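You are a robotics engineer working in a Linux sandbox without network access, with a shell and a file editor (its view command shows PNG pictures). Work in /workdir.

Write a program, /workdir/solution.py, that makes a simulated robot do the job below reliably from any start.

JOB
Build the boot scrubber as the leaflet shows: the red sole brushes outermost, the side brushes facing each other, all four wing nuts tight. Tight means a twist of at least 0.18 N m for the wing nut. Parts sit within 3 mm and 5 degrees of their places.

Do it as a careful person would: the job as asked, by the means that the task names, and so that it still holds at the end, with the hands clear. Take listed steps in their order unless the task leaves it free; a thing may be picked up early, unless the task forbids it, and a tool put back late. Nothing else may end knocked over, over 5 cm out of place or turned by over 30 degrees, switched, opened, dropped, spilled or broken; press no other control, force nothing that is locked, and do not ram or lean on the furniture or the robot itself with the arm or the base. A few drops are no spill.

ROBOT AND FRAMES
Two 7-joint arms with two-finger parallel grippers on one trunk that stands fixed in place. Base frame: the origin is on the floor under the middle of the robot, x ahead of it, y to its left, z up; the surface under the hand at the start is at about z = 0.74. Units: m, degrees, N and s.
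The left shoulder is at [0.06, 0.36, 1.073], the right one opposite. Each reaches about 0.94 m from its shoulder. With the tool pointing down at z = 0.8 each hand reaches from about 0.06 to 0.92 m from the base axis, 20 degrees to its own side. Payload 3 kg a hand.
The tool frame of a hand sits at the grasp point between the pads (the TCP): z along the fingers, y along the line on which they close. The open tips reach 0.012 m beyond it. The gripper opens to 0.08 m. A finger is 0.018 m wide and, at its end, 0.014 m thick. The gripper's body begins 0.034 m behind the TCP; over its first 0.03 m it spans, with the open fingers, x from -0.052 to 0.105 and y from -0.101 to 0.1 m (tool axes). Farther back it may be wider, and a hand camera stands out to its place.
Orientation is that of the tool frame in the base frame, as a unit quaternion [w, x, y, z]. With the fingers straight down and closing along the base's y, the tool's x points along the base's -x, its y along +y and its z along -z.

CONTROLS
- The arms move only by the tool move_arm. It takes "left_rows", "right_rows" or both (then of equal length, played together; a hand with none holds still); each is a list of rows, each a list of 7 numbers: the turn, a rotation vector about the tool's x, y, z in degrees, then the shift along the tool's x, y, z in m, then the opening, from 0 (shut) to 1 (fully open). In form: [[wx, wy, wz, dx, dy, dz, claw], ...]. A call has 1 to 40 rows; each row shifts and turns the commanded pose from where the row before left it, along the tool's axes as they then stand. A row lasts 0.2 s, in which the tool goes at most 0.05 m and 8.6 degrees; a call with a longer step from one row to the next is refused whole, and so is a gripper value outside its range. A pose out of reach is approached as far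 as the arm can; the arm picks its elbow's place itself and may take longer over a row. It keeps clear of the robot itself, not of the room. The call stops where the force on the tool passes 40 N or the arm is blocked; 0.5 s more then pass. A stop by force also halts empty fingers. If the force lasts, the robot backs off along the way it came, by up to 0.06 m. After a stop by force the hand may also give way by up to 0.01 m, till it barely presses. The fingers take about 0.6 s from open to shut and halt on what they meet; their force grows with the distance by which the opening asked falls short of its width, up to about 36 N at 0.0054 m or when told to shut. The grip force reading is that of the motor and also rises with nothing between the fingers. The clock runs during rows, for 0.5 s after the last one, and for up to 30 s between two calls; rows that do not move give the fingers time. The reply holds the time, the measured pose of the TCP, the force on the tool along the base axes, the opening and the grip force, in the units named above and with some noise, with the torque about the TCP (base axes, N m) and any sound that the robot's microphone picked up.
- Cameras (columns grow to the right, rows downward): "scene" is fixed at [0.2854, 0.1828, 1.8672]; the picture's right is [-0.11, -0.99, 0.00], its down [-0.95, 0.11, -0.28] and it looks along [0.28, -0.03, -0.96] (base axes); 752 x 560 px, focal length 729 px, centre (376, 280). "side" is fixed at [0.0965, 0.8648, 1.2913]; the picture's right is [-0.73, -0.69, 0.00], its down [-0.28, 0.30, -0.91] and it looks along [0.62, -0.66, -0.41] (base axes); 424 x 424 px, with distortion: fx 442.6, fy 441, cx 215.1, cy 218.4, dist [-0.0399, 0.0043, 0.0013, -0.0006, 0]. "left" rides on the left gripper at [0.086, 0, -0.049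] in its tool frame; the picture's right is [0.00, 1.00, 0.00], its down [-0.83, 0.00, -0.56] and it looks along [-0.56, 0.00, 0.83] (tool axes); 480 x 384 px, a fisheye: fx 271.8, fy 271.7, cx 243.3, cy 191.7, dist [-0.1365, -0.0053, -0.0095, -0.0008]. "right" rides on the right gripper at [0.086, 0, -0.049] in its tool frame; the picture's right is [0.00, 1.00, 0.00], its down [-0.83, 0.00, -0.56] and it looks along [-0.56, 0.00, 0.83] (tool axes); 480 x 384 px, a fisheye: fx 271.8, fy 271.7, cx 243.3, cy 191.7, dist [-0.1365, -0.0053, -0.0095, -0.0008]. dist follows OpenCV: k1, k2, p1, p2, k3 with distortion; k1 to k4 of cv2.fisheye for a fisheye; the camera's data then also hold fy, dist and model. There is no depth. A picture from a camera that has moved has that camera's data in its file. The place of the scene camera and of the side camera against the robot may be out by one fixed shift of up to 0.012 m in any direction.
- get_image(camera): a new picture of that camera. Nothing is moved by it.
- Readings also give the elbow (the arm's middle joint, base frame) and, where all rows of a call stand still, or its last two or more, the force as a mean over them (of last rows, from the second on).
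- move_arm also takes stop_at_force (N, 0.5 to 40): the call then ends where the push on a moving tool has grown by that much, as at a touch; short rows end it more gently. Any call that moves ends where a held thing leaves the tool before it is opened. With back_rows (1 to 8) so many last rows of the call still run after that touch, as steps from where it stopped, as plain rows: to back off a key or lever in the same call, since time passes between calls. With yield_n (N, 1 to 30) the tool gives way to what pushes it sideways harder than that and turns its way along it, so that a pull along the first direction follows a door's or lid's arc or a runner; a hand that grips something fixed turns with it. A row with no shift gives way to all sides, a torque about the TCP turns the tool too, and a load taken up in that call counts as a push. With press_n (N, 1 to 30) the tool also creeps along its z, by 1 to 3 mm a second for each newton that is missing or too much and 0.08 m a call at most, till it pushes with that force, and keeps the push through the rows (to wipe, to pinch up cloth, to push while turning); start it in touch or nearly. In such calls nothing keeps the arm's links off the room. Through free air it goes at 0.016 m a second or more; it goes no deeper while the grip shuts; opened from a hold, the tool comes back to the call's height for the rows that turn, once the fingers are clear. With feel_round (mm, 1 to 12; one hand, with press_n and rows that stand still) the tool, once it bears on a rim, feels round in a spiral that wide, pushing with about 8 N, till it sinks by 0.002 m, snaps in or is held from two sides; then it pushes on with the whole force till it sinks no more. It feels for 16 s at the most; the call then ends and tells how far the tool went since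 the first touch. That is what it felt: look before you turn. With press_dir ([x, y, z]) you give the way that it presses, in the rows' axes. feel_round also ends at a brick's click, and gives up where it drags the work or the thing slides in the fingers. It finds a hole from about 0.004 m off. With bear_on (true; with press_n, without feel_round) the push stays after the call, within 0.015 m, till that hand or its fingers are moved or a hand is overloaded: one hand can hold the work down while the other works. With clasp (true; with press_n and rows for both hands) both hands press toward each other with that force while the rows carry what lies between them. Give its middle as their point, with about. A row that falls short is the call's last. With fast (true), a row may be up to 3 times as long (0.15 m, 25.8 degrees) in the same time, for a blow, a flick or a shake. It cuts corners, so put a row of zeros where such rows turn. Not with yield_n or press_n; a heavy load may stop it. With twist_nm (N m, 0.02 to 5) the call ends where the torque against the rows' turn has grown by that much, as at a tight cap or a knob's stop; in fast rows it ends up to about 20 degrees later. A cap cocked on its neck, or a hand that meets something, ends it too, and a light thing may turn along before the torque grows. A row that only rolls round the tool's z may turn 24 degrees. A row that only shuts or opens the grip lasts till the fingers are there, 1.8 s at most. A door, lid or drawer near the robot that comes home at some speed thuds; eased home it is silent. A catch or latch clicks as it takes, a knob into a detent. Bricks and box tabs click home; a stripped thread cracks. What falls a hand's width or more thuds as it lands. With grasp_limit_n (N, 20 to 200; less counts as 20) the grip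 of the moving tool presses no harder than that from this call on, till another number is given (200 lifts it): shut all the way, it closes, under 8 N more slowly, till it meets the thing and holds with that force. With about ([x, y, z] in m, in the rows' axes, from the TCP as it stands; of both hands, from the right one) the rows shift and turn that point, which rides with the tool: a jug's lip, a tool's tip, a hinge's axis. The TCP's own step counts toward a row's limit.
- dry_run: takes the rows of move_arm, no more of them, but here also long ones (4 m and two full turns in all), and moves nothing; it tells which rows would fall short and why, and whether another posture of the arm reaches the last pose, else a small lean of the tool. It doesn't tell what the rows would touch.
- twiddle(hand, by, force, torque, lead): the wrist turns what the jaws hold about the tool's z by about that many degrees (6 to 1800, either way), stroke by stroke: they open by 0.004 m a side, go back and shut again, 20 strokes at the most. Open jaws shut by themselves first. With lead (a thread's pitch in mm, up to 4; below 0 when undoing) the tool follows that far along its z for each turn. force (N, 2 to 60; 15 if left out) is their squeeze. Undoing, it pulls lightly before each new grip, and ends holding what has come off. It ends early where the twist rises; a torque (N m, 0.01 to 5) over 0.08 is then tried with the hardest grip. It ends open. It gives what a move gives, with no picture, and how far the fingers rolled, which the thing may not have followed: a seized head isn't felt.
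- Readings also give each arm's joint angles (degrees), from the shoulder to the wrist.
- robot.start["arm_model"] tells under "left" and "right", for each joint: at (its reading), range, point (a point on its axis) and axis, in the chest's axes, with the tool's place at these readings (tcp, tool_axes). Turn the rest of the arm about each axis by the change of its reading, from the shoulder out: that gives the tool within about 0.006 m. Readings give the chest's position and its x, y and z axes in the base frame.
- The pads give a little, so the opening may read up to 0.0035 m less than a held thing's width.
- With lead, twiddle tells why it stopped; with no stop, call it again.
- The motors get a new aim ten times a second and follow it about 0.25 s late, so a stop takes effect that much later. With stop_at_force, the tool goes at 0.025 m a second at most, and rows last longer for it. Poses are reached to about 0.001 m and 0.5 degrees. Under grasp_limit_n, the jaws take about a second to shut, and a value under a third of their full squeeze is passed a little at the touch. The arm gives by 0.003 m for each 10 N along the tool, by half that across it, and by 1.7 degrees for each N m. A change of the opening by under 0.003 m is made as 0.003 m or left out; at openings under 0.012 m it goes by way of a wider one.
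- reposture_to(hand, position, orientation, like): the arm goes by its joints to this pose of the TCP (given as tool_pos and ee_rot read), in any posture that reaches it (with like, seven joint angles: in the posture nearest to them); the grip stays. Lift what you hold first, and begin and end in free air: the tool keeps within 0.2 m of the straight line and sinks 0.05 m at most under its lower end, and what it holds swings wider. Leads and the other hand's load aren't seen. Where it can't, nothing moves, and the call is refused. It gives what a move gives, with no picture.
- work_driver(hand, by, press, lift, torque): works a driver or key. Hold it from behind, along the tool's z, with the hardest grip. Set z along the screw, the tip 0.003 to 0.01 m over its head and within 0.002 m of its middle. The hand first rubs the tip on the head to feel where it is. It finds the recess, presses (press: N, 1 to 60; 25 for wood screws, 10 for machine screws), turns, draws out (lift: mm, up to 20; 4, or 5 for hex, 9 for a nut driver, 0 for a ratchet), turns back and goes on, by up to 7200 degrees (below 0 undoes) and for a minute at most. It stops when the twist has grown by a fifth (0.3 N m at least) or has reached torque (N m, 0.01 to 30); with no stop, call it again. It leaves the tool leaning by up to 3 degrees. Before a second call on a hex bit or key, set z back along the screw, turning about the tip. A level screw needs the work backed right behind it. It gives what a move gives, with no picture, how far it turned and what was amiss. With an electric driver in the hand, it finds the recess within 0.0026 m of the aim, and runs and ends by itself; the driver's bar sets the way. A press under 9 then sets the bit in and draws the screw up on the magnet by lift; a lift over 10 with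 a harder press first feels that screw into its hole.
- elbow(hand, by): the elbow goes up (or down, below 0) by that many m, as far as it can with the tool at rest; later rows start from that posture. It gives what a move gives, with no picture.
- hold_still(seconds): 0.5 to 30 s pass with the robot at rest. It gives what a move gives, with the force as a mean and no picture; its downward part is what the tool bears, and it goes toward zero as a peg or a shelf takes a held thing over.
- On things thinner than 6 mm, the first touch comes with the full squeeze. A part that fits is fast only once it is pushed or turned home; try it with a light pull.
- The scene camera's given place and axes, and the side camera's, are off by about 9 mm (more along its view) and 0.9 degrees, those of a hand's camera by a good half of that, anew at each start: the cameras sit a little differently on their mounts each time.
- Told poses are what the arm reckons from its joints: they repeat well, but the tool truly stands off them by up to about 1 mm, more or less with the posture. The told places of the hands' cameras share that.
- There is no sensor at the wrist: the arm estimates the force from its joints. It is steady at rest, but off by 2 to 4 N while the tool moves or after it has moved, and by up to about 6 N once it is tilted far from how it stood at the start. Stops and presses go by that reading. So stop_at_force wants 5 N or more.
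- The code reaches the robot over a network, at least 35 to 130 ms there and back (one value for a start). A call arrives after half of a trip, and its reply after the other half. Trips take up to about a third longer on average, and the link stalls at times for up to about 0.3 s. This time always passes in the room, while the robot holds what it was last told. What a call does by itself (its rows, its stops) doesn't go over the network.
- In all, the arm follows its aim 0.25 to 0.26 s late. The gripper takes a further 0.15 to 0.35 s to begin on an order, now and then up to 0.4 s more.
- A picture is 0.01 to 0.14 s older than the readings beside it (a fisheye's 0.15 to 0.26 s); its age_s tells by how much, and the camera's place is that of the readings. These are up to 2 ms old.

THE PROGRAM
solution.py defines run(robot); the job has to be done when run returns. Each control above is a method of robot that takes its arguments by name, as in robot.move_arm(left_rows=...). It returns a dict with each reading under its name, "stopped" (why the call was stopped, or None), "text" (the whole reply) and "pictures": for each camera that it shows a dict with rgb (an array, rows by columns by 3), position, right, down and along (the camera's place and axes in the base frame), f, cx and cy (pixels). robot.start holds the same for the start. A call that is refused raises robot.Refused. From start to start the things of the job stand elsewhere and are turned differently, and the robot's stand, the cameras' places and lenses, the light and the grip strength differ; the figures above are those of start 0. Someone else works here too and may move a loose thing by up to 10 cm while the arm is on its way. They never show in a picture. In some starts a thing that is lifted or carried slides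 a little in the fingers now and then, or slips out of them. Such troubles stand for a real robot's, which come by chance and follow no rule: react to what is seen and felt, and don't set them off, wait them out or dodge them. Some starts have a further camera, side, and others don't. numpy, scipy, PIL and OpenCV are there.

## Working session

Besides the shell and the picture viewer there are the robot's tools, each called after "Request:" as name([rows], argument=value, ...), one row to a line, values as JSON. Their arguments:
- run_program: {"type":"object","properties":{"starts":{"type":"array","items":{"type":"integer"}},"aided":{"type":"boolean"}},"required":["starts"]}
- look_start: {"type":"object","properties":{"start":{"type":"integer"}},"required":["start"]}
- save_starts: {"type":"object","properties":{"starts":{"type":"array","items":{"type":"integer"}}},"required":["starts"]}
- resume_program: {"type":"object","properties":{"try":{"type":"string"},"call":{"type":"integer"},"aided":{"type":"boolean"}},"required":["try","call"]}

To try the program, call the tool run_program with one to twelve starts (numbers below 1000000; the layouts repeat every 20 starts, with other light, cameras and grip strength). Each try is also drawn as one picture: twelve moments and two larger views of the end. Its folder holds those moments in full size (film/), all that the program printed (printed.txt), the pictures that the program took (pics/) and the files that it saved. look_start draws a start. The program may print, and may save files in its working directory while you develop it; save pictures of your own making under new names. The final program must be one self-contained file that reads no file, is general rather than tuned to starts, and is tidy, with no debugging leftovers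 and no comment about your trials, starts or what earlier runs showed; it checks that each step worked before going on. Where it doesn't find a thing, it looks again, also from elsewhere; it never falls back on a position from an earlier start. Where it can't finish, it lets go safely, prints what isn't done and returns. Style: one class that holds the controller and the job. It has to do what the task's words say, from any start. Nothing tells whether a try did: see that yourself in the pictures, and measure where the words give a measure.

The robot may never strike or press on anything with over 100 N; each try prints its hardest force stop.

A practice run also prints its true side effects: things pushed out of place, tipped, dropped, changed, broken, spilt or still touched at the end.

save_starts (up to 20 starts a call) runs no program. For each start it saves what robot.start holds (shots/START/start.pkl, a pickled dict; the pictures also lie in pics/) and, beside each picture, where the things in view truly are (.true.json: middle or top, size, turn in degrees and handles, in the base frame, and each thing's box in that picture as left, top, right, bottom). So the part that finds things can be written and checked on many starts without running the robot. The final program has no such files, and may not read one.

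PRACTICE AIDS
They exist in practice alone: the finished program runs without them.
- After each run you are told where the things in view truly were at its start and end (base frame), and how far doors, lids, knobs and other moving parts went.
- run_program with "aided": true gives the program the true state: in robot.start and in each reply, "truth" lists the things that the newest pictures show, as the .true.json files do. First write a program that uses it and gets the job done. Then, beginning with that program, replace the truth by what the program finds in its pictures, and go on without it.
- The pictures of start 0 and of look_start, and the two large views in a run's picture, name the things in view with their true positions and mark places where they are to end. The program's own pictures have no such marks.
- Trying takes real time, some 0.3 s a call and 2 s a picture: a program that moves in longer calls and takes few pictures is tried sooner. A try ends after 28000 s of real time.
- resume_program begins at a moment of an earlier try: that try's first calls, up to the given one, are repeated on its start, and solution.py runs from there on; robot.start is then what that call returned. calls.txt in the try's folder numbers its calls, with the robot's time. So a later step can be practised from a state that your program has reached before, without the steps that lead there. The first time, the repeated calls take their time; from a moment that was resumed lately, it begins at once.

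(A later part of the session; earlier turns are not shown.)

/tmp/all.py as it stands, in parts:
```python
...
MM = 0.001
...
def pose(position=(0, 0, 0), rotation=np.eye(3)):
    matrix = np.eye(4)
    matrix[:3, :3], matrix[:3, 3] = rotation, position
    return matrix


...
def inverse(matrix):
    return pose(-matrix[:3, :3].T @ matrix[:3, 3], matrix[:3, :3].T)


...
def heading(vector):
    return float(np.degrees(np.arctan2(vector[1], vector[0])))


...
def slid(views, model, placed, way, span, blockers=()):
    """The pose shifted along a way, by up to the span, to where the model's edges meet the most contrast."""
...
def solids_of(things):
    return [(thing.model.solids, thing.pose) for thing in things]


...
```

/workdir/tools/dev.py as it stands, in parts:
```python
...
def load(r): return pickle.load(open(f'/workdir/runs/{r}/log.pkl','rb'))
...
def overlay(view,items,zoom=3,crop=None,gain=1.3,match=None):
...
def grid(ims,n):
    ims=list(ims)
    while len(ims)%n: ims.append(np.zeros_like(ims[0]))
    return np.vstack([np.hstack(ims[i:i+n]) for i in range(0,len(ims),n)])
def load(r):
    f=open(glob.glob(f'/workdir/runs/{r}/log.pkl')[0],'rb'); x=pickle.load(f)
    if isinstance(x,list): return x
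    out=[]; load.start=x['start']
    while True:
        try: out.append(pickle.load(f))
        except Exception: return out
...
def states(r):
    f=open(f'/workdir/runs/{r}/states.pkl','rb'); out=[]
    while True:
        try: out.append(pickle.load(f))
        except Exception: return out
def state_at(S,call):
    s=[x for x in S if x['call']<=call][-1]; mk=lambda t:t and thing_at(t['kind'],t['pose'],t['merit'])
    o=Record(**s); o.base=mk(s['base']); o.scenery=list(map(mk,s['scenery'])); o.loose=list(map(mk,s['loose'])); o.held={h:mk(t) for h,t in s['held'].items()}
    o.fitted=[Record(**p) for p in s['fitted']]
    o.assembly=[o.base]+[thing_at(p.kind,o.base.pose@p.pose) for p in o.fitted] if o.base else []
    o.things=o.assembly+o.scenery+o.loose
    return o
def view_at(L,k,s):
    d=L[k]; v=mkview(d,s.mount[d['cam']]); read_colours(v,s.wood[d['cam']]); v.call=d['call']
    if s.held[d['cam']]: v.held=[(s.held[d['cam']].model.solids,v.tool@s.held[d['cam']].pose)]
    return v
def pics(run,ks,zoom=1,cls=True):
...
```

```bash
cd /workdir; sed -n 700,724p runs/013_start8/calls2.txt | cut -c1-200; sed -n 748p runs/013_start8/calls2.txt; cat > /tmp/a.py <<'E'
exec(open('/workdir/tools/dev.py').read())
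L=load('013_start8')
for d in L[-6:]: print(d['call'],d['tag'],d['read']['right_joint angles'],d['read']['right_tool_pos'],d['read']['right_ee_rot'])
print([ (j['range']) for j in load.start['arm_model']['right']['joints']] if 'joints' in load.start['arm_model']['right'] else load.start['arm_model']['right'])
E
python /tmp/a.py; n=$(grep -n "out of reach" runs/013_start17/calls2.txt | head -1 | cut -d: -f1); sed -n "$((n-8)),$((n+2))p" runs/013_start17/calls2.txt | cut -c1-330; tail -22 runs/013_start17/out.txt | head -14 | cut -c1-200
```

```text
700 pic right #173 inspect
701 1665.5 move_arm r 12  [0.4291, -0.2261, 0.8399] w 0.0794 0.0 F [0.4, -0.6, -0.3] T [0.05, -0.02, -0.03]  
702 pic right #174 inspect
703 dry_run every row is in reach
704 1672.1 move_arm r 23  [0.4265, -0.2355, 0.7791] w 0.0494 0.1 F [-0.3, -0.1, 1.6] T [0.13, -0.11, -0.05]  
705 pic right #175 pick
706 1674.5 move_arm r 8 {'stop_at_force': 8} [0.4271, -0.2363, 0.7569] w 0.0494 0.0 F [-0.3, 0.1, 1.3] T [0.05, -0.13, 0.17]  
707 1676.2 move_arm r 1  [0.4272, -0.2368, 0.7568] w 0.0327 30.7 F [0.0, -1.5, -1.0] T [0.07, -0.03, 0.07]  
708 1678.2 move_arm r 7 {'stop_at_force': 20} [0.4275, -0.2366, 0.7766] w 0.0327 31.3 F [0.6, -0.6, -0.3] T [-0.04, 0.05, -0.08]  
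709 dry_run right hand would fall short: row 1, 2, 3, 4, 5, 6, 7 (row 1: joint 5, 6 at its end (1 is at the shoulder); short by 0.01 m and 0.0 degrees; another po
710 dry_run right hand would fall short: row 1, 2, 3, 4, 5, 6, 7 (row 1: joint 5, 6 at its end (1 is at the shoulder); short by 0.01 m and 0.0 degrees; another po
711 dry_run right hand would fall short: row 1, 2, 3, 4, 5, 6, 7 (row 1: joint 5, 6 at its end (1 is at the shoulder); short by 0.01 m and 0.0 degrees; another po
712 dry_run right hand would fall short: row 1, 2, 3, 4, 5, 6, 7 (row 1: joint 5, 6 at its end (1 is at the shoulder); short by 0.01 m and 0.0 degrees; another po
713 dry_run right hand would fall short: row 1, 2, 3, 4, 5, 6 (row 1: joint 5, 6 at its end (1 is at the shoulder); short by 0.01 m and 0.0 degrees; another postu
714 dry_run right hand would fall short: row 1, 2, 3, 4, 5, 6 (row 1: joint 5, 6 at its end (1 is at the shoulder); short by 0.01 m and 0.0 degrees; another postu
715 dry_run right hand would fall short: row 1, 2, 3, 4, 5, 6 (row 1: joint 5, 6 at its end (1 is at the shoulder); short by 0.01 m and 0.0 degrees; another postu
716 dry_run right hand would fall short: row 1, 2, 3, 4, 5, 6, 7 (row 1: joint 5, 6 at its end (1 is at the shoulder); short by 0.01 m and 0.0 degrees; another po
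717 dry_run right hand would fall short: row 1, 2, 3, 4, 5, 6 (row 1: joint 5, 6 at its end (1 is at the shoulder); short by 0.01 m and 0.0 degrees; another postu
718 dry_run right hand would fall short: row 1, 2, 3, 4, 5, 6, 7 (row 1: joint 5, 6 at its end (1 is at the shoulder); short by 0.01 m and 0.0 degrees; another po
719 dry_run right hand would fall short: row 1, 2, 3, 4, 5, 6, 7 (row 1: joint 5, 6 at its end (1 is at the shoulder); short by 0.01 m and 0.0 degrees; another po
720 dry_run right hand would fall short: row 1, 2, 3, 4, 5, 6, 7 (row 1: joint 5, 6 at its end (1 is at the shoulder); short by 0.01 m and 0.0 degrees; another po
721 dry_run right hand would fall short: row 1, 2, 3, 4, 5, 6 (row 1: joint 5, 6 at its end (1 is at the shoulder); short by 0.01 m and 0.0 degrees; another postu
722 dry_run right hand would fall short: row 1, 2, 3, 4, 5, 6 (row 1: joint 5, 6 at its end (1 is at the shoulder); short by 0.01 m and 0.0 degrees; another postu
723 dry_run right hand would fall short: row 1, 2, 3, 4, 5, 6 (row 1: joint 5, 6 at its end (1 is at the shoulder); short by 0.01 m and 0.0 degrees; another postu
724 dry_run right hand would fall short: row 1, 3, 4, 5, 6, 7, 8, 9 (row 1: joint 5, 6 at its end (1 is at the shoulder); short by 0.01 m and 0.0 degrees; another
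748 dry_run right hand would fall short: row 1, 2, 3, 4, 5, 6, 7 (row 1: joint 5, 6 at its end (1 is at the shoulder); short by 0.01 m and 0.0 degrees; another po
685 inspect [1.5, 62.1, -13.8, 57.0, 14.4, 57.5, -5.9] [0.8535, -0.4478, 0.8434] [0.042, 0.052, 0.998, -0.002]
687 inspect [-7.7, 63.6, 1.2, 52.2, 4.6, 62.8, -78.0] [0.8504, -0.4438, 0.8429] [0.039, -0.564, 0.825, 0.025]
690 pick [-17.2, 66.3, 16.2, 61.9, -16.2, 43.6, -190.1] [0.8555, -0.4517, 0.779] [-0.007, 0.993, 0.079, 0.093]
700 inspect [17.2, 4.6, 0.8, 155.8, 0.3, 19.5, -0.2] [0.4425, -0.2355, 0.8403] [0.001, -0.156, 0.988, 0.002]
702 inspect [12.1, 3.6, 7.5, 157.5, -1.7, 18.9, -72.0] [0.4291, -0.2261, 0.8399] [0.001, 0.727, -0.687, 0.001]
705 pick [41.8, 32.9, 0.1, 134.4, 118.7, -27.5, -29.1] [0.4265, -0.2355, 0.7791] [0.186, 0.417, 0.885, -0.09]
{'at': [9.6, 2.6, 4.83, 107.46, -0.24, 70.01, 14.44], 'range': [[-164.0, 164.0], [-99.0, 99.0], [-164.0, 164.0], [6.0, 174.0], [-164.0, 164.0], [-33.0, 179.0], [-209.0, 119.0]], 'point': [[0.06, -0.36, 0.0], [0.06, -0.36, 0.0], [0.0741, -0.3576, 0.3157], [0.154, -0.3371, 0.3119], [0.5307, -0.24, 0.2578], [0.5307, -0.24, 0.2578], [0.6157, -0.218, 0.1506]], 'axis': [[0.0, 0.0, 1.0], [-0.1668, 0.986, 0.0], [0.0448, 0.0076, 0.999], [-0.249, 0.9685, 0.0038], [0.9094, 0.2352, -0.3429], [-0.2505, 0.9681, -0.0002], [-0.0011, -0.0005, -1.0]], 'slides': [False, False, False, False, False, False, False], 'tcp': [0.6156, -0.218, 0.0506], 'tool_axes': [[-1.0, -0.0011, 0.0011], [-0.0011, 1.0, -0.0004], [-0.0011, -0.0005, -1.0]]}
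816 1644.6 move_arm r 7 {'stop_at_force': 20} [0.5875, -0.441, 0.7874] w 0.0327 22.3 F [2.1, 0.1, -0.4] T [-0.18, 0.19, 0.0]  
817 dry_run every row is in reach
818 1650.0 move_arm r 21  [0.4044, -0.2445, 0.7757] w 0.0327 22.4 F [0.4, 1.9, 0.1] T [-0.17, 0.23, -0.2]  
819 1651.8 move_arm r 6 {'stop_at_force': 6} [0.4049, -0.2442, 0.7606] w 0.0327 21.6 F [0.0, 1.9, 0.7] T [-0.2, 0.17, -0.13]  
820 1653.0 move_arm r 1  [0.4048, -0.2442, 0.7606] w 0.0527 0.1 F [-0.1, 1.8, 0.8] T [-0.19, 0.16, -0.13]  
821 1654.9 move_arm r 7 {'stop_at_force': 20} [0.4044, -0.2441, 0.7808] w 0.0527 0.0 F [0.4, 1.6, -0.7] T [-0.09, 0.14, -0.03]  
822 1658.4 move_arm r 8  [0.4246, -0.2361, 0.8435] w 0.0798 0.0 F [0.2, 1.4, -0.7] T [-0.14, 0.18, -0.13]  
823 pic right #283 inspect
824 1660.8 move_arm r 12  [0.4144, -0.2289, 0.8426] w 0.0798 0.0 F [2.1, 1.9, -0.4] T [-0.29, 0.23, 0.18]  {'right hand out of reach, approached as far as the arm can': 'row 8 (row 8: joint 6, 7 at its end (1 is at the shoulder); short by 0.001 m and 4.0 degrees)'}
825 1661.5 move_arm r 6  [0.4119, -0.2292, 0.8493] w 0.0798 0.1 F [1.6, 0.1, 0.8] T [-0.07, 0.27, -0.03]  {'right hand out of reach, approached as far as the arm can': 'row 1 (row 1: joint 6, 7 at its end (1 is at the shoulder); short by 0.01 m and 1.0 degrees)'}
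826 1662.5 move_arm r 12  [0.4038, -0.2569, 0.868] w 0.0798 0.0 F [0.3, 2.3, -0.2] T [-0.23, 0.19, -0.07]  {'right hand out of reach, approached as far as the arm can': 'row 2 (row 2: joint 6, 7 at its end (1 is at the shoulder); short by 0.035 m and 7.0 degrees)'}
1586 c786 p276 plan right 1.329 0.0 [-0.  13.9 25. ][180.   0.   0.] 0.068 (np.float64(0.8677725059886785), 0.0, 0.062)
1588 c789 p277 last look 0.524 [ 0.2  0.  -0. ][-0. -0.  0.]
1599 c794 p278 hold side brush 0.488 0.487 [-0.8  0.   1.5][ 0.  -0.4  0.1]
1599 c794 p278 hover 0.603 [ 0.5 -0.3  0. ][ 0.  -0.  -0.2]
1605 c796 p278 lowered 0.467 rim 50.0 fall 0.0
1605 c796 p278 let go at 0.467
1623 c804 p280 base right [ 0.4 -0.1 -0. ][-0.  0.  0.] 0.587
1623 c804 p280 sight side brush (0.6, '[-0.2  0.3 -1.5][-0.4 -0.4  0. ]') (0.54, '[-0.2  0.3 -1.5][-0.5 -0.4  0. ]')
1623 c804 p280 ====== side brush 12 cpu 347
1636 c810 p282 inspect wing nut 0.699 [ 577.5 -452.8  755.8][ 34.3 106.9 106.9] moved 0.444
1636 c810 p282 plan right 36.524 6.2 [ 3.9  0.  17.5][-98.9 -98.9  44. ] 0.05 None
1639 c813 p283 last look 0.742 [-0.2 -0.   0. ][-0.   0.  -0.3]
Could not fit a wing nut: the right arm fell short of its aim (out of reach).
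Could not fit a wing nut: the right arm fell short of its aim (out of reach).
```

```bash
cd /workdir; for s in 3 19; do echo == $s; grep -v "sight\|twiddle\|hover\|hold \| base " runs/013_start$s/out.txt | awk '/====== side brush 12/{f=1} f' | cut -c1-170 | head -44; done
```

```text
== 3
985 c483 p148 ====== side brush 12 cpu 145
998 c489 p150 inspect wing nut 0.669 [ 601.4 -369.4  748.7][ -0.    0.  -90.9] moved 0.33
998 c489 p150 plan right 5.236 1.0 [-0.   0.  15.1][180.   0.   0.] 0.03 (np.float64(3.23488695308433), 0.004, 0.024)
1000 c492 p151 last look 0.636 [0.1 0.  0. ][ 0.  -0.  -0.3]
1014 c499 p152 lowered 5.409 rim 14.0 fall 4.0
1014 c499 p152 let go at 5.409
1032 c507 p154 ====== wing nut 13 cpu 148
1203 c562 p158 inspect wing nut 0.726 [ 744.8 -342.4  755.8][ 74.9 -59.7 -59.7] moved 0.695
1203 c562 p158 plan right 34.723 4.4 [-7.9  0.  14.1][-86.6  86.6 -56.2] 0.05 None
1207 c565 p159 last look 0.644 [-0.   0.1  0. ][-0.  -0.   0.4]
1249 c585 p163 inspect wing nut 0.683 [ 431.5 -238.4  740. ][ -0.    0.  119.9] moved 2.3
1249 c585 p163 plan left 5.045 1.0 [ 0.   0.  15.1][180.   0.  -0.] 0.03 (np.float64(2.150073312717972), 0.004, 0.024)
1253 c588 p164 last look 0.596 [-0.   0.1 -0. ][ 0. -0. -0.]
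1266 c595 p165 lowered 14.5 rim 14.0 fall 4.0
1271 c596 p165 felt 6.0 [2.1 1.3 8.4][ 0.1 -0.1 -0.6]
1271 c596 p165 let go at 6.0
1280 c602 p167 ====== wing nut 14 cpu 154
1458 c661 p171 inspect wing nut 0.668 [ 657.5 -341.   755.8][ 89.3 -13.3 -13.3] moved 0.09
1458 c661 p171 plan right 35.062 4.4 [-7.9  0.  14.1][-86.6  86.6 -56.2] 0.05 None
1460 c664 p172 last look 0.658 [ 0.1 -0.   0. ][ 0.   0.  -0.4]
1495 c682 p176 inspect wing nut 0.657 [ 433.4 -237.5  740. ][ -0.   -0.  119.2] moved 4.118
1495 c682 p176 plan right 4.089 1.0 [-0.   0.  15.1][180.   0.   0.] 0.03 (np.float64(2.65004214319453), 0.004, 0.024)
1501 c685 p177 last look 0.592 [ 0.   0.1 -0. ][ 0.  -0.  -0.1]
Could not fit a wing nut: the wing nut slipped out of the right hand.
1538 c708 p185 survey ba66 le78 sq73 sq71 wi52 wi58 cpu 168
1558 c716 p189 inspect wing nut 0.687 [ 499.2 -167.1  740. ][-0.  -0.  28.6] moved 0.056
1558 c716 p189 plan right 3.677 1.0 [-0.   0.  15.1][  0. 180.   0.] 0.03 (np.float64(2.6500402052365692), 0.004, 0.024)
1562 c719 p190 last look 0.611 [-0.  -0.1  0. ][-0.  -0.   0.3]
1577 c726 p191 lowered 5.602 rim 14.0 fall 4.0
1577 c726 p191 let go at 5.602
1588 c732 p193 ====== wing nut 15 cpu 170
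1761 c785 p197 inspect wing nut 0.537 [ 843.2 -193.6  747.8][41.8 90.  66.6] moved 0.704
1761 c785 p197 push inf None
Could not fit a wing nut: no hand gets at the wing nut.
1789 c804 p205 survey ba64 le71 sq70 sq63 wi52 cpu 180
1804 c808 p207 inspect wing nut 0.557 [ 843.9 -193.   747.6][43.8 88.8 70.4] moved 2.473
1804 c808 p207 push inf None
Could not fit a wing nut: no hand gets at the wing nut.
1833 c828 p215 survey ba68 le74 sq70 wi61 wi53 cpu 188
1846 c832 p217 inspect wing nut 0.551 [ 843.1 -193.2  748.3][42.  90.  65.5] moved 1.056
1846 c832 p217 push inf None
Could not fit a wing nut: no hand gets at the wing nut.
1877 c852 p225 survey ba61 le76 sq71 sq72 wi52 cpu 196
1889 c856 p227 inspect wing nut 0.546 [ 843.8 -193.2  747.7][42.2 89.6 66.7] moved 1.087
== 19
894 c437 p141 ====== side brush 12 cpu 139
906 c443 p143 inspect wing nut 0.608 [ 601.6 -419.3  748.7][ 0. -0. 90.] moved 0.847
914 c447 p145 inspect wing nut 0.609 [ 632.7 -400.4  755.8][86.6 28.9 28.9] moved 0.529
918 c450 p146 last look 0.596 [ 0.  -0.2  0. ][ 0.  -0.   0.5]
944 c462 p148 inspect wing nut 0.619 [ 601.2 -419.2  748.7][  0.   -0.  -89.7] moved 0.44
944 c462 p148 plan right 4.186 1.0 [ 0.   0.  15.1][180.   0.  -0.] 0.03 (np.float64(2.650147261370595), 0.004, 0.024)
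946 c465 p149 last look 0.594 [ 0.1  0.1 -0. ][ 0.  -0.  -0.5]
960 c472 p150 lowered 5.312 rim 14.0 fall 4.0
960 c472 p150 let go at 5.312
978 c480 p152 ====== wing nut 13 cpu 146
1154 c535 p156 inspect wing nut 0.628 [ 767.9 -414.9  755.8][  40.3 -102.1 -102.1] moved 0.708
1154 c535 p156 plan right 34.899 4.4 [-7.9  0.  14.1][-86.6  86.6 -56.2] 0.05 None
1160 c538 p157 last look 0.419 [-0.2 -0.2  0. ][ 0.  -0.  -0.2]
1184 c550 p159 inspect wing nut 0.619 [ 474.7 -321.1  740. ][ -0.   -0.  -91.7] moved 4.03
1184 c550 p159 plan right 4.111 1.0 [-0.   0.  15.1][180.   0.   0.] 0.03 (np.float64(2.6501453230432657), 0.004, 0.024)
1187 c553 p160 last look 0.595 [0.1 0.  0. ][-0.   0.   0.2]
1200 c560 p161 lowered 13.615 rim 14.0 fall 4.0
1207 c561 p161 felt 5.615 [0.3 0.5 8. ][ 0.3  0.2 -0. ]
1207 c561 p161 let go at 5.615
1218 c567 p163 ====== wing nut 14 cpu 152
1382 c623 p167 inspect wing nut 0.57 [ 424.5 -231.7  747.1][87.3 25.6 25.6] moved 0.935
1382 c623 p167 plan right 35.243 4.4 [-7.9  0.  14.1][-86.6  86.6 -56.2] 0.05 None
1385 c626 p168 last look 0.499 [-0.1  0.1  0. ][-0.   0.  -0.3]
1412 c638 p170 inspect wing nut 0.643 [ 453.9 -259.9  740. ][-0.  -0.  89.5] moved 4.028
1412 c638 p170 plan right 4.068 1.0 [-0.   0.  15.1][  0. 180.   0.] 0.03 (np.float64(2.6501617594604245), 0.004, 0.024)
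1414 c641 p171 last look 0.581 [ 0.1 -0.1 -0. ][-0.  -0.  -0.1]
1427 c648 p172 lowered 5.479 rim 14.0 fall 4.0
1427 c648 p172 let go at 5.479
1444 c656 p174 ====== wing nut 15 cpu 157
1634 c711 p178 inspect wing nut 0.346 [ 848.1 -411.7  740. ][  0.   -0.  -67.7] moved 9.483
Could not fit a wing nut: the wing nut is not where it was.
1663 c730 p186 survey ba57 le63 sq62 sq62 cpu 166
Could not fit a wing nut: no wing nut is to be seen.
1696 c749 p194 survey ba59 le64 sq63 sq60 wi28 cpu 174
1711 c753 p196 inspect wing nut 0.395 [ 850.6 -409.2  742.3][ -4.7 -26.  127. ] moved 8.193
1711 c753 p196 plan right 31.172 3.2 [-4.7  0.  21.5][121.  121.   12.7] 0.05 None
1714 c756 p197 last look 0.281 [-0.   0.1  0. ][ 0.  -0.  -0.1]
Could not fit a wing nut: the right hand did not close on the wing nut as it should.
1750 c778 p205 survey ba57 le75 sq66 sq63 wi43 cpu 183
1764 c782 p207 inspect wing nut 0.488 [ 845.  -417.   748.2][ 60.7 100.1  99.1] moved 1.024
1764 c782 p207 push 24.133 [-0. -1.  0.]
1782 c790 p209 inspect wing nut 0.453 [ 855.4 -452.6  747.4][ 46.7 114.9 127. ] moved 11.781
1782 c790 p209 push inf None
Could not fit a wing nut: no hand gets at the wing nut.
```

```bash
cd /workdir; cat > /tmp/a.py <<'E'
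exec(open('/workdir/tools/dev.py').read())
ims=[]
for run,ks in (('013_start3',(195,196)),('013_start19',(176,177)),('013_start19',(205,206)),('013_start8',(146,147))):
    L=load(run); S=states(run)
    for k in ks:
        s=state_at(S,L[k]['call']); v=view_at(L,k,s)
        print(run,k,[(np.array(t['centre']).round(4).tolist(),t['yaw'],t['tilt']) for t in L[k]['truth'] if t['name']=='wing nut'])
        im=overlay(v,[(t.model,t.pose) for t in s.things],1,gain=1.0); ims.append(im[20:300,60:420])
cv2.imwrite('v/a.png',grid(ims,4))
E
python /tmp/a.py
```

```text
013_start3 195 [([0.599, 0.107, 0.845], -126.0, 0), ([0.599, -0.063, 0.845], 28.0, 0), ([0.691, 0.107, 0.845], -10.0, 0)]
013_start3 196 [([0.599, 0.107, 0.845], -126.0, 0), ([0.599, -0.063, 0.845], 28.0, 0), ([0.691, 0.107, 0.845], -10.0, 0)]
013_start19 176 [([0.574, 0.037, 0.845], -117.0, 0), ([0.573, -0.133, 0.845], 160.0, 0), ([0.666, 0.037, 0.845], -77.0, 0)]
013_start19 177 [([0.574, 0.037, 0.845], -117.0, 0), ([0.573, -0.133, 0.845], 160.0, 0), ([0.666, 0.037, 0.845], -77.0, 0)]
013_start19 205 [([0.574, 0.037, 0.845], -117.0, 0), ([0.573, -0.133, 0.845], 160.0, 0), ([0.666, 0.037, 0.845], -77.0, 0)]
013_start19 206 [([0.574, 0.037, 0.845], -117.0, 0), ([0.573, -0.133, 0.845], 160.0, 0), ([0.666, 0.037, 0.845], -77.0, 0)]
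013_start8 146 [([0.854, -0.45, 0.747], 8.0, 90), ([0.666, 0.035, 0.845], -58.0, 0), ([0.709, -0.419, 0.756], -65.0, 90)]
013_start8 147 [([0.854, -0.45, 0.747], 8.0, 90), ([0.666, 0.035, 0.845], -58.0, 0), ([0.709, -0.419, 0.756], -65.0, 90)]
```

View /workdir/v/a.png

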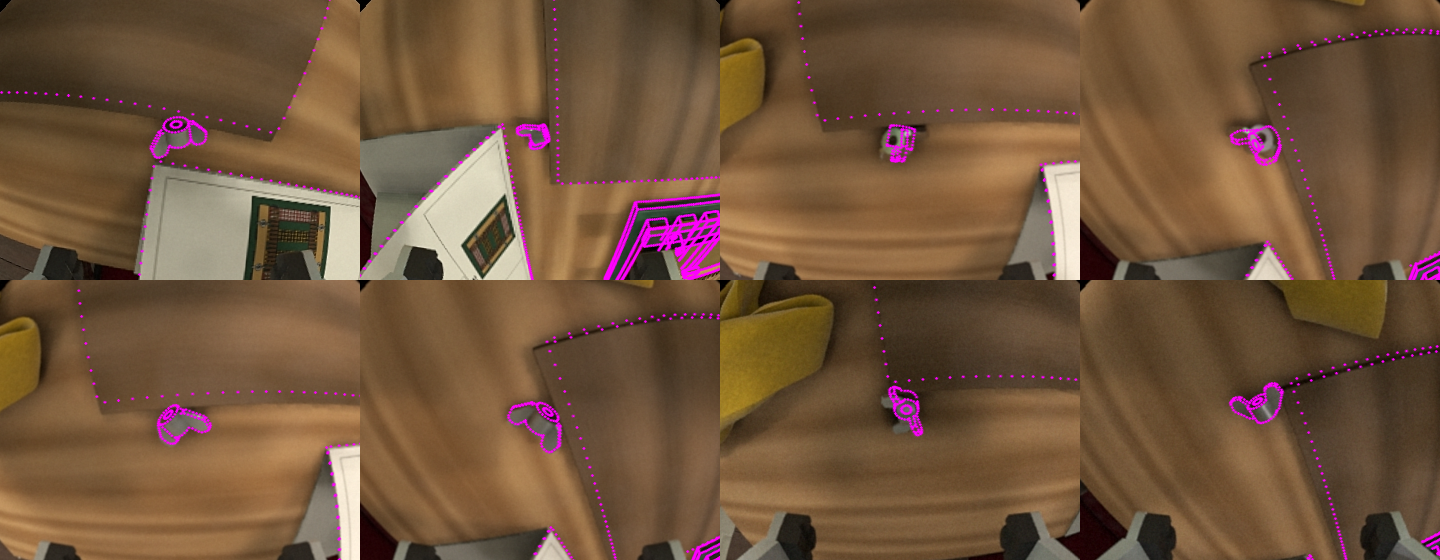

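```bash
cd /workdir; cat > /tmp/a.py <<'E'
exec(open('/workdir/tools/dev.py').read())
for run in ['013_start%d'%i for i in (1,3,4,5,6,7,8,16,17,19)]:
    L=load(run); S=states(run); s=[state_at(S,x['call']) for x in S if x['scenery']][0]
    V=[view_at(L,k,s) for k in range(8)]
    out=[]
    for m in s.scenery:
        if 'mat' not in m.kind: continue
        e=[]
        for ax in (0,1):
            for sg in (1,-1):
                way=sg*np.eye(3)[ax]
                k=(m.model.points@way>m.model.size[ax]/2-1e-4)&(m.model.points[:,2]>.008)
                md=Record(**{**vars(m.model),'points':m.model.points[k],'tangents':m.model.tangents[k],'faces':[f[k] for f in m.model.faces],'rounded':m.model.rounded[k]})
                T=slid(V,md,m.pose,m.pose[:3,:3]@way,.02,solids_of(s.loose))
                e.append(((inverse(m.pose)@T)[:3,3]@way+m.model.size[ax]/2)/MM)
        out.append('%s (%.0f,%.0f) yaw %.0f: %.0f x %.0f  %s'%(m.kind[:2],*m.pose[:2,3]/MM,heading(m.pose[:3,0]),e[0]+e[1],e[2]+e[3],np.round(e)))
    print(run,' | '.join(out))
ims=[]
for run,ks in (('013_start3',(195,196)),('013_start19',(176,177)),('013_start19',(205,206))):
    L=load(run)
    for k in ks: ims.append(cv2.resize(L[k]['rgb'][100:210,185:295,::-1],None,fx=3,fy=3,interpolation=cv2.INTER_CUBIC))
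cv2.imwrite('v/a.png',grid(ims,6)[:,:])
E
python /tmp/a.py
```

```text
013_start1 wi (741,207) yaw 0: 269 x 281  [138. 131. 140. 141.] | sq (747,-370) yaw 0: 285 x 271  [142. 143. 136. 135.]
013_start3 wi (686,312) yaw 1: 269 x 279  [138. 131. 140. 139.] | sq (696,-270) yaw 90: 271 x 284  [135. 136. 142. 142.]
013_start4 sq (644,407) yaw 88: 280 x 274  [144. 136. 139. 135.] | sq (648,-171) yaw 180: 284 x 269  [140. 144. 134. 135.]
013_start5 wi (641,256) yaw -0: 273 x 282  [138. 135. 141. 141.] | sq (646,-320) yaw -0: 283 x 272  [143. 140. 136. 136.]
013_start6 sq (698,355) yaw 91: 278 x 268  [142. 136. 135. 133.] | sq (692,-212) yaw 1: 284 x 268  [143. 141. 135. 133.]
013_start7 wi (642,307) yaw -0: 274 x 282  [138. 136. 140. 142.] | sq (648,-270) yaw -179: 283 x 272  [140. 143. 137. 135.]
013_start8 sq (694,252) yaw -90: 281 x 269  [136. 145. 134. 135.] | sq (702,-319) yaw -0: 284 x 270  [136. 148. 135. 135.]
013_start16 wi (641,207) yaw -0: 273 x 283  [138. 135. 141. 142.] | sq (647,-370) yaw 0: 282 x 272  [142. 140. 137. 135.]
013_start17 wi (636,237) yaw 1: 273 x 299  [138. 135. 142. 157.] | sq (646,-320) yaw 0: 283 x 271  [143. 140. 135. 136.]
013_start19 sq (693,255) yaw -90: 283 x 275  [142. 141. 135. 140.] | sq (697,-318) yaw -0: 283 x 289  [141. 142. 153. 136.]
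```

View /workdir/v/a.png

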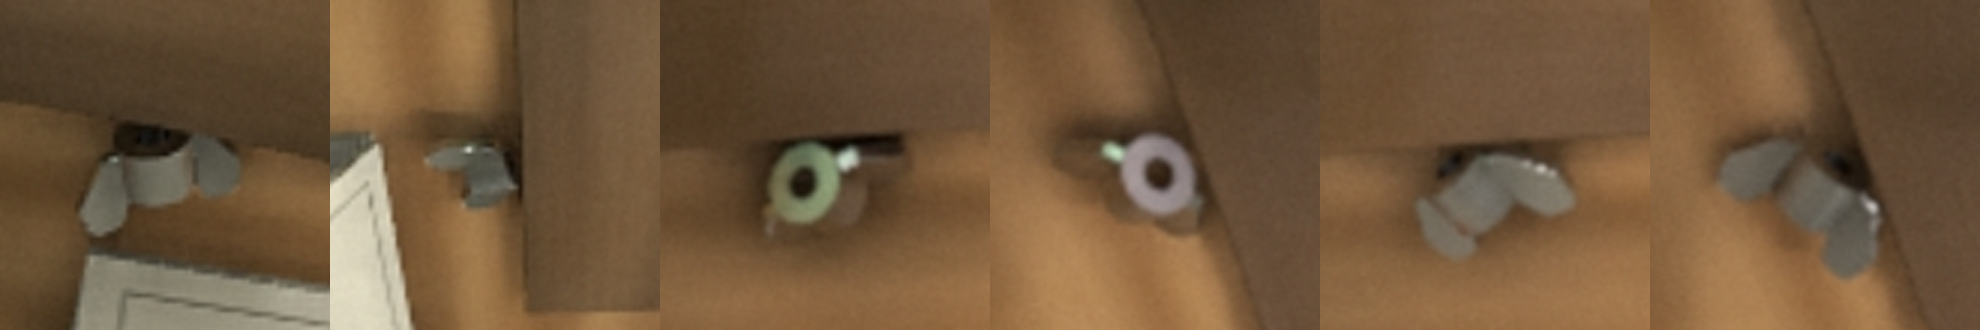

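```bash
cd /workdir; for s in 4 19 17; do echo == $s; for n in $(grep -n "passed\|left the tool" runs/013_start$s/calls2.txt | cut -d: -f1); do sed -n "$((n-3)),$((n+3))p" runs/013_start$s/calls2.txt | cut -c1-215; echo; done; done; grep -v "sight" runs/013_start19/out.txt | sed -n 5,26p | cut -c1-180
```

```text
== 4
244 pic left #76 check_hold
245 491.2 move_arm l 5  [0.4788, 0.0862, 0.8721] w 0.0167 35.6 F [-0.7, 0.5, 0.6] T [0.21, -0.14, 0.23]  
246 492.6 move_arm l 18 {'stop_at_force': 7} [0.4791, 0.0862, 0.8671] w 0.0167 35.8 F [-0.8, 0.2, 1.5] T [-0.12, -0.26, 0.05] stopped in row 4 (left hand): the force on the tool changed by as much as was asked; the 
247 496.9 move_arm l 3 {'press_n': 9, 'feel_round': 3} [0.4785, 0.0864, 0.8164] w 0.0167 35.9 F [-0.2, 1.3, 0.8] T [-0.03, -0.06, -0.08] stopped in row 3 (left hand): the force on the tool passed its limit at 40 N (
248 497.9 move_arm l 1  [0.4785, 0.0864, 0.8162] w 0.0278 0.1 F [-0.2, 1.1, 0.9] T [-0.01, -0.03, -0.05]  {'stops so far': '1, the hardest at 40 N'}
249 500.3 move_arm l 9 {'stop_at_force': 20} [0.4785, 0.0862, 0.8415] w 0.0278 0.1 F [-0.3, 0.5, -1.9] T [-0.07, 0.0, -0.08]  {'stops so far': '1, the hardest at 40 N'}
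250 502.1 move_arm l 6  [0.5461, 0.1252, 0.9686] w 0.0797 0.0 F [-1.0, -1.1, 0.0] T [0.21, -0.06, 0.05]  {'stops so far': '1, the hardest at 40 N'}

== 19
138 305.9 move_arm l 12  [0.6421, -0.0088, 0.8627] w 0.0795 0.1 F [-0.6, -1.3, -1.8] T [0.03, -0.01, -0.14]  
139 pic left #49 inspect
140 dry_run every row is in reach
141 311.1 move_arm l 18  [0.6448, 0.0059, 0.8588] w 0.0375 0.0 F [-2.1, -0.5, 1.5] T [0.19, -0.09, 0.0] stopped in row 16 (left hand): the force on the tool passed its limit at 40 N (the reading {'stops so far': '1,
142 312.8 move_arm l 5  [0.6455, 0.0058, 0.9095] w 0.0378 0.1 F [-1.6, 0.3, -3.7] T [0.05, 0.18, -0.18]  {'stops so far': '1, the hardest at 40 N'}
143 316.2 move_arm l 14  [0.4204, 0.4388, 1.0211] w 0.0795 0.1 F [0.5, -3.0, -0.5] T [0.34, 0.04, -0.07]  {'stops so far': '1, the hardest at 40 N'}
144 pic left #50 survey

== 17
267 pic right #90 pick
268 542.4 move_arm r 7 {'stop_at_force': 8} [0.591, -0.2852, 0.7648] w 0.0345 0.0 F [1.0, 0.6, 2.2] T [-0.1, 0.21, 0.08]  
269 543.6 move_arm r 1  [0.5912, -0.2851, 0.765] w 0.0237 21.7 F [1.3, 0.9, 1.9] T [-0.18, 0.15, 0.06]  
270 544.8 move_arm r 7 {'stop_at_force': 20} [0.5906, -0.2846, 0.7774] w 0.0 16.1 F [0.8, -0.2, -1.5] T [0.1, 0.11, -0.12] stopped in row 5 (right hand): the held thing left the tool; the commanded pose is now the {
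271 546.0 move_arm r 1  [0.5906, -0.2845, 0.7775] w 0.0099 0.1 F [0.4, 0.2, -0.9] T [0.05, 0.07, -0.19]  
272 548.4 move_arm r 9  [0.5904, -0.2855, 0.9105] w 0.0099 0.1 F [0.5, 1.6, 1.2] T [-0.17, 0.05, -0.12]  
273 551.7 move_arm r 14  [0.3317, -0.5005, 1.0501] w 0.0099 0.0 F [0.6, 0.8, 0.7] T [-0.13, 0.06, 0.01]  

691 1418.0 move_arm r 11 {'stop_at_force': 8} [0.735, -0.2847, 0.7798] w 0.058 0.0 F [-0.2, 0.3, 1.2] T [-0.05, -0.01, -0.11]  
692 1419.6 move_arm r 1  [0.735, -0.2847, 0.7797] w 0.0513 21.3 F [0.0, 0.4, 1.1] T [-0.03, 0.04, -0.13]  
693 1421.6 move_arm r 7 {'stop_at_force': 20} [0.7341, -0.2851, 0.7998] w 0.0513 22.2 F [0.6, 1.2, -1.5] T [-0.08, 0.16, -0.05]  
694 1422.9 move_arm r 17  [0.7335, -0.2812, 0.9096] w 0.0138 0.1 F [1.5, -0.1, 1.6] T [0.06, 0.24, 0.03] stopped in row 4 (right hand): the held thing left the tool; the commanded pose is now the {'stopped in row 4 
695 dry_run every row is in reach
696 1426.7 move_arm r 15  [0.3914, -0.1599, 0.7866] w 0.0 12.0 F [0.3, 0.4, 1.6] T [-0.06, 0.13, -0.06]  
697 1427.7 move_arm r 1  [0.3914, -0.1598, 0.7866] w 0.0099 0.0 F [0.3, 0.4, 1.6] T [-0.07, 0.14, -0.05]  

730 1486.6 move_arm r 13 {'stop_at_force': 8} [0.7475, -0.287, 0.7742] w 0.0681 0.0 F [1.0, 0.8, 2.1] T [-0.1, 0.33, -0.06]  
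731 1488.2 move_arm r 1  [0.7475, -0.287, 0.7742] w 0.0513 21.9 F [1.1, 0.7, 2.7] T [-0.2, 0.26, -0.04]  
732 1490.2 move_arm r 7 {'stop_at_force': 20} [0.7472, -0.2871, 0.7942] w 0.0513 22.3 F [0.3, 1.0, -2.8] T [-0.14, 0.24, -0.09]  
733 1491.4 move_arm r 17  [0.746, -0.2839, 0.909] w 0.0097 0.0 F [0.5, 0.2, 0.5] T [0.01, 0.18, 0.01] stopped in row 4 (right hand): the held thing left the tool; the commanded pose is now the {'stopped in row 4 (ri
734 dry_run every row is in reach
735 1495.2 move_arm r 15  [0.3908, -0.1406, 0.7801] w 0.0 11.2 F [0.6, 1.0, 0.9] T [-0.17, 0.15, 0.03]  
736 1496.4 move_arm r 1  [0.3908, -0.1405, 0.7802] w 0.0099 0.0 F [0.9, 0.4, 0.9] T [-0.12, 0.17, -0.02]  

133 c56 p20 inspect yellow sole brush 0.682 [492.5 186.4 740. ][ 0.  -0.  88.8] moved 0.757
133 c56 p20 plan left 1.379 0.2 [ 0.  0. 15.][180.   0.  -0.] 0.042 (np.float64(0.7935843168097187), 0.0, 0.036000000000000004)
135 c59 p21 last look 0.647 [ 0.  -0.2 -0. ][ 0.  -0.  -0.1]
146 c64 p22 hold yellow sole brush 0.802 0.801 [-0.2  0.  -0.3][-0.  -0.4  0. ]
146 c64 p22 hover 0.696 [-0.5  0.8  0. ][0.  0.  0.1]
149 c66 p22 lowered -0.018 rim 8.0 fall 0.0
149 c66 p22 let go at -0.018
159 c72 p24 base left [ 0.5 -0.2 -0. ][-0.  -0.  -0.1] 0.604
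159 c72 p24 ====== yellow sole brush 1 cpu 25
168 c76 p26 inspect yellow sole brush 0.669 [791.3 331.2 748.7][  -0.   -0. -102.] moved 0.288
168 c76 p26 plan left 9.661 6.0 [-0.   0.  20.8][  0. 180.   0.] 0.042 (np.float64(3.1069721973709745), 0.003, 0.03)
171 c79 p27 last look 0.69 [ 0.1 -0.1 -0. ][-0.  -0.  -0.1]
182 c84 p28 hold yellow sole brush 0.733 0.733 [ 0.3 -0.  -0.4][ 0.  -0.2 -0.1]
182 c84 p28 hover 0.413 [-1.2 -0.2  0. ][-0.  -0.  -0.1]
186 c86 p28 lowered 5.096 rim 8.0 fall 3.0
186 c87 p28 let go at 0.896
196 c93 p30 base left [-0.4  0.1 -0. ][-0. -0. -0.] 0.643
Could not fit a yellow sole brush: the yellow sole brush does not sit at its place.
223 c110 p38 survey ba62 le71 sq63 sq66 re70 re64 ye27 cl84 cl73 si66 si60 sp71 sp73 wi68 sp71 wi62 sp62 wi64 wi41 cpu 45
248 c114 p40 inspect yellow sole brush 0.185 [ 715.7 -714.4  740. ][ -0.    0.  -98.4] moved 92.448
Could not fit a yellow sole brush: the yellow sole brush is not where it was.
277 c134 p48 survey ba60 le62 sq63 sq59 re62 re62 ye35 cl79 cl58 si63 si61 wi38 sp66 wi39 wi38 sp56 wi61 sp70 wi65 cpu 64
```

```bash
cd /workdir; sed -n 26,48p runs/013_start19/out.txt | cut -c1-180; cat > /tmp/a.py <<'E'
exec(open('/workdir/tools/dev.py').read())
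run='013_start19'; L=load(run); S=states(run)
for k in (27,29,48,49,58): print(k,[(t['name'][:5],np.array(t['centre']).round(4).tolist(),t['yaw'],t['tilt']) for t in L[k]['truth'] if t['name'] in('soft sole brush','scrubber base')])
cv2.imwrite('v/a.png',grid(pics(run,(27,28,29,48,49,58),cls=False),3))
E
python /tmp/a.py
```

```text
223 c110 p38 survey ba62 le71 sq63 sq66 re70 re64 ye27 cl84 cl73 si66 si60 sp71 sp73 wi68 sp71 wi62 sp62 wi64 wi41 cpu 45
248 c114 p40 inspect yellow sole brush 0.185 [ 715.7 -714.4  740. ][ -0.    0.  -98.4] moved 92.448
Could not fit a yellow sole brush: the yellow sole brush is not where it was.
277 c134 p48 survey ba60 le62 sq63 sq59 re62 re62 ye35 cl79 cl58 si63 si61 wi38 sp66 wi39 wi38 sp56 wi61 sp70 wi65 cpu 64
306 c139 p50 inspect wing nut 0.47 [643.1   5.6 762. ][   0.   -0. -139.] moved 13.658
306 c139 p50 plan left 39.077 2.6 [-6.   0.  15.9][-114.   114.   -24.2] 0.038 None
Could not fit a yellow sole brush: the left arm fell short of its aim (stopped in row 16 (left hand): the force on the tool passed its limit at 40 N (the readings are from after th
338 c159 p58 survey ba62 le62 sq64 sq66 re52 re56 ye65 cl80 cl78 si58 si61 wi64 sp72 wi62 sp67 sp67 wi59 sp61 wi29 cpu 85
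368 c165 p60 base left [-1.5  1.4 -0. ][ 0.  -0.  -0.1] 0.629
368 c165 p60 sight yellow sole brush (0.6, '[-0.3  0.3 -0.4][ 0.8 -0.2 -0.1]') (0.49, '[-0.4  0.8 -4. ][-0.   2.3  0.2]')
375 c169 p62 inspect yellow sole brush 0.701 [640.6 -48.8 754. ][-0.  -0.  89.6] moved 8.024
375 c169 p62 ====== yellow sole brush 2 cpu 88
384 c173 p64 inspect red sole brush 0.642 [660.7 286.  748.7][ -0.   -0.  -89.8] moved 2.152
384 c173 p64 plan left 10.04 6.0 [ 0.   0.  20.8][  -0. -180.   -0.] 0.042 (np.float64(3.0800364291333224), 0.003, 0.03)
387 c176 p65 last look 0.692 [ 0.1 -0.  -0. ][ 0.   0.  -0.1]
397 c181 p66 hold red sole brush 0.762 0.761 [-0.   0.1 -0.1][-0.   0.   0.1]
397 c181 p66 hover 0.457 [-0.6  0.4 -0. ][0.  0.  0.1]
400 c183 p66 lowered 3.4 rim 8.0 fall 3.0
400 c183 p66 let go at 3.4
411 c189 p68 base left [-0.  -0.3 -0. ][ 0.  -0.  -0.1] 0.662
411 c189 p68 sight yellow sole brush (0.61, '[0.1 0.3 0.4][ 0.8 -0.2 -0. ]') (0.55, '[0.1 0.3 0.4][ 0.8 -0.2 -0. ]')
411 c189 p68 sight yellow sole brush (0.72, '[ 0.2  0.1 -1.5][-0.   0.7 -0.1]') (0.64, '[ 0.2  0.1 -1.6][ 0.   0.8 -0.1]')
411 c189 p68 sight red sole brush (0.65, '[-0.  -0.8 -2.2][ 0.  -0.7 -0.1]') (0.58, '[-0.  -0.9 -2.3][-0.  -0.7 -0.1]')
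27 [('scrub', [0.62, -0.048, 0.795], -90.0, 0), ('soft ', [0.596, -0.048, 0.77], -90.0, 0), ('soft ', [0.642, -0.047, 0.803], 90.0, 0)]
29 [('scrub', [0.62, -0.048, 0.795], -90.0, 0), ('soft ', [0.596, -0.048, 0.77], -90.0, 0), ('soft ', [0.642, -0.048, 0.77], 90.0, 0)]
48 [('scrub', [0.62, -0.048, 0.795], -90.0, 0), ('soft ', [0.596, -0.048, 0.77], -90.0, 0), ('soft ', [0.642, -0.048, 0.77], 90.0, 0)]
49 [('scrub', [0.62, -0.048, 0.795], -90.0, 0), ('soft ', [0.596, -0.048, 0.77], -90.0, 0), ('soft ', [0.642, -0.048, 0.77], 90.0, 0)]
58 [('scrub', [0.62, -0.048, 0.795], -90.0, 0), ('soft ', [0.596, -0.048, 0.77], -90.0, 0), ('soft ', [0.642, -0.048, 0.77], 90.0, 0)]
```

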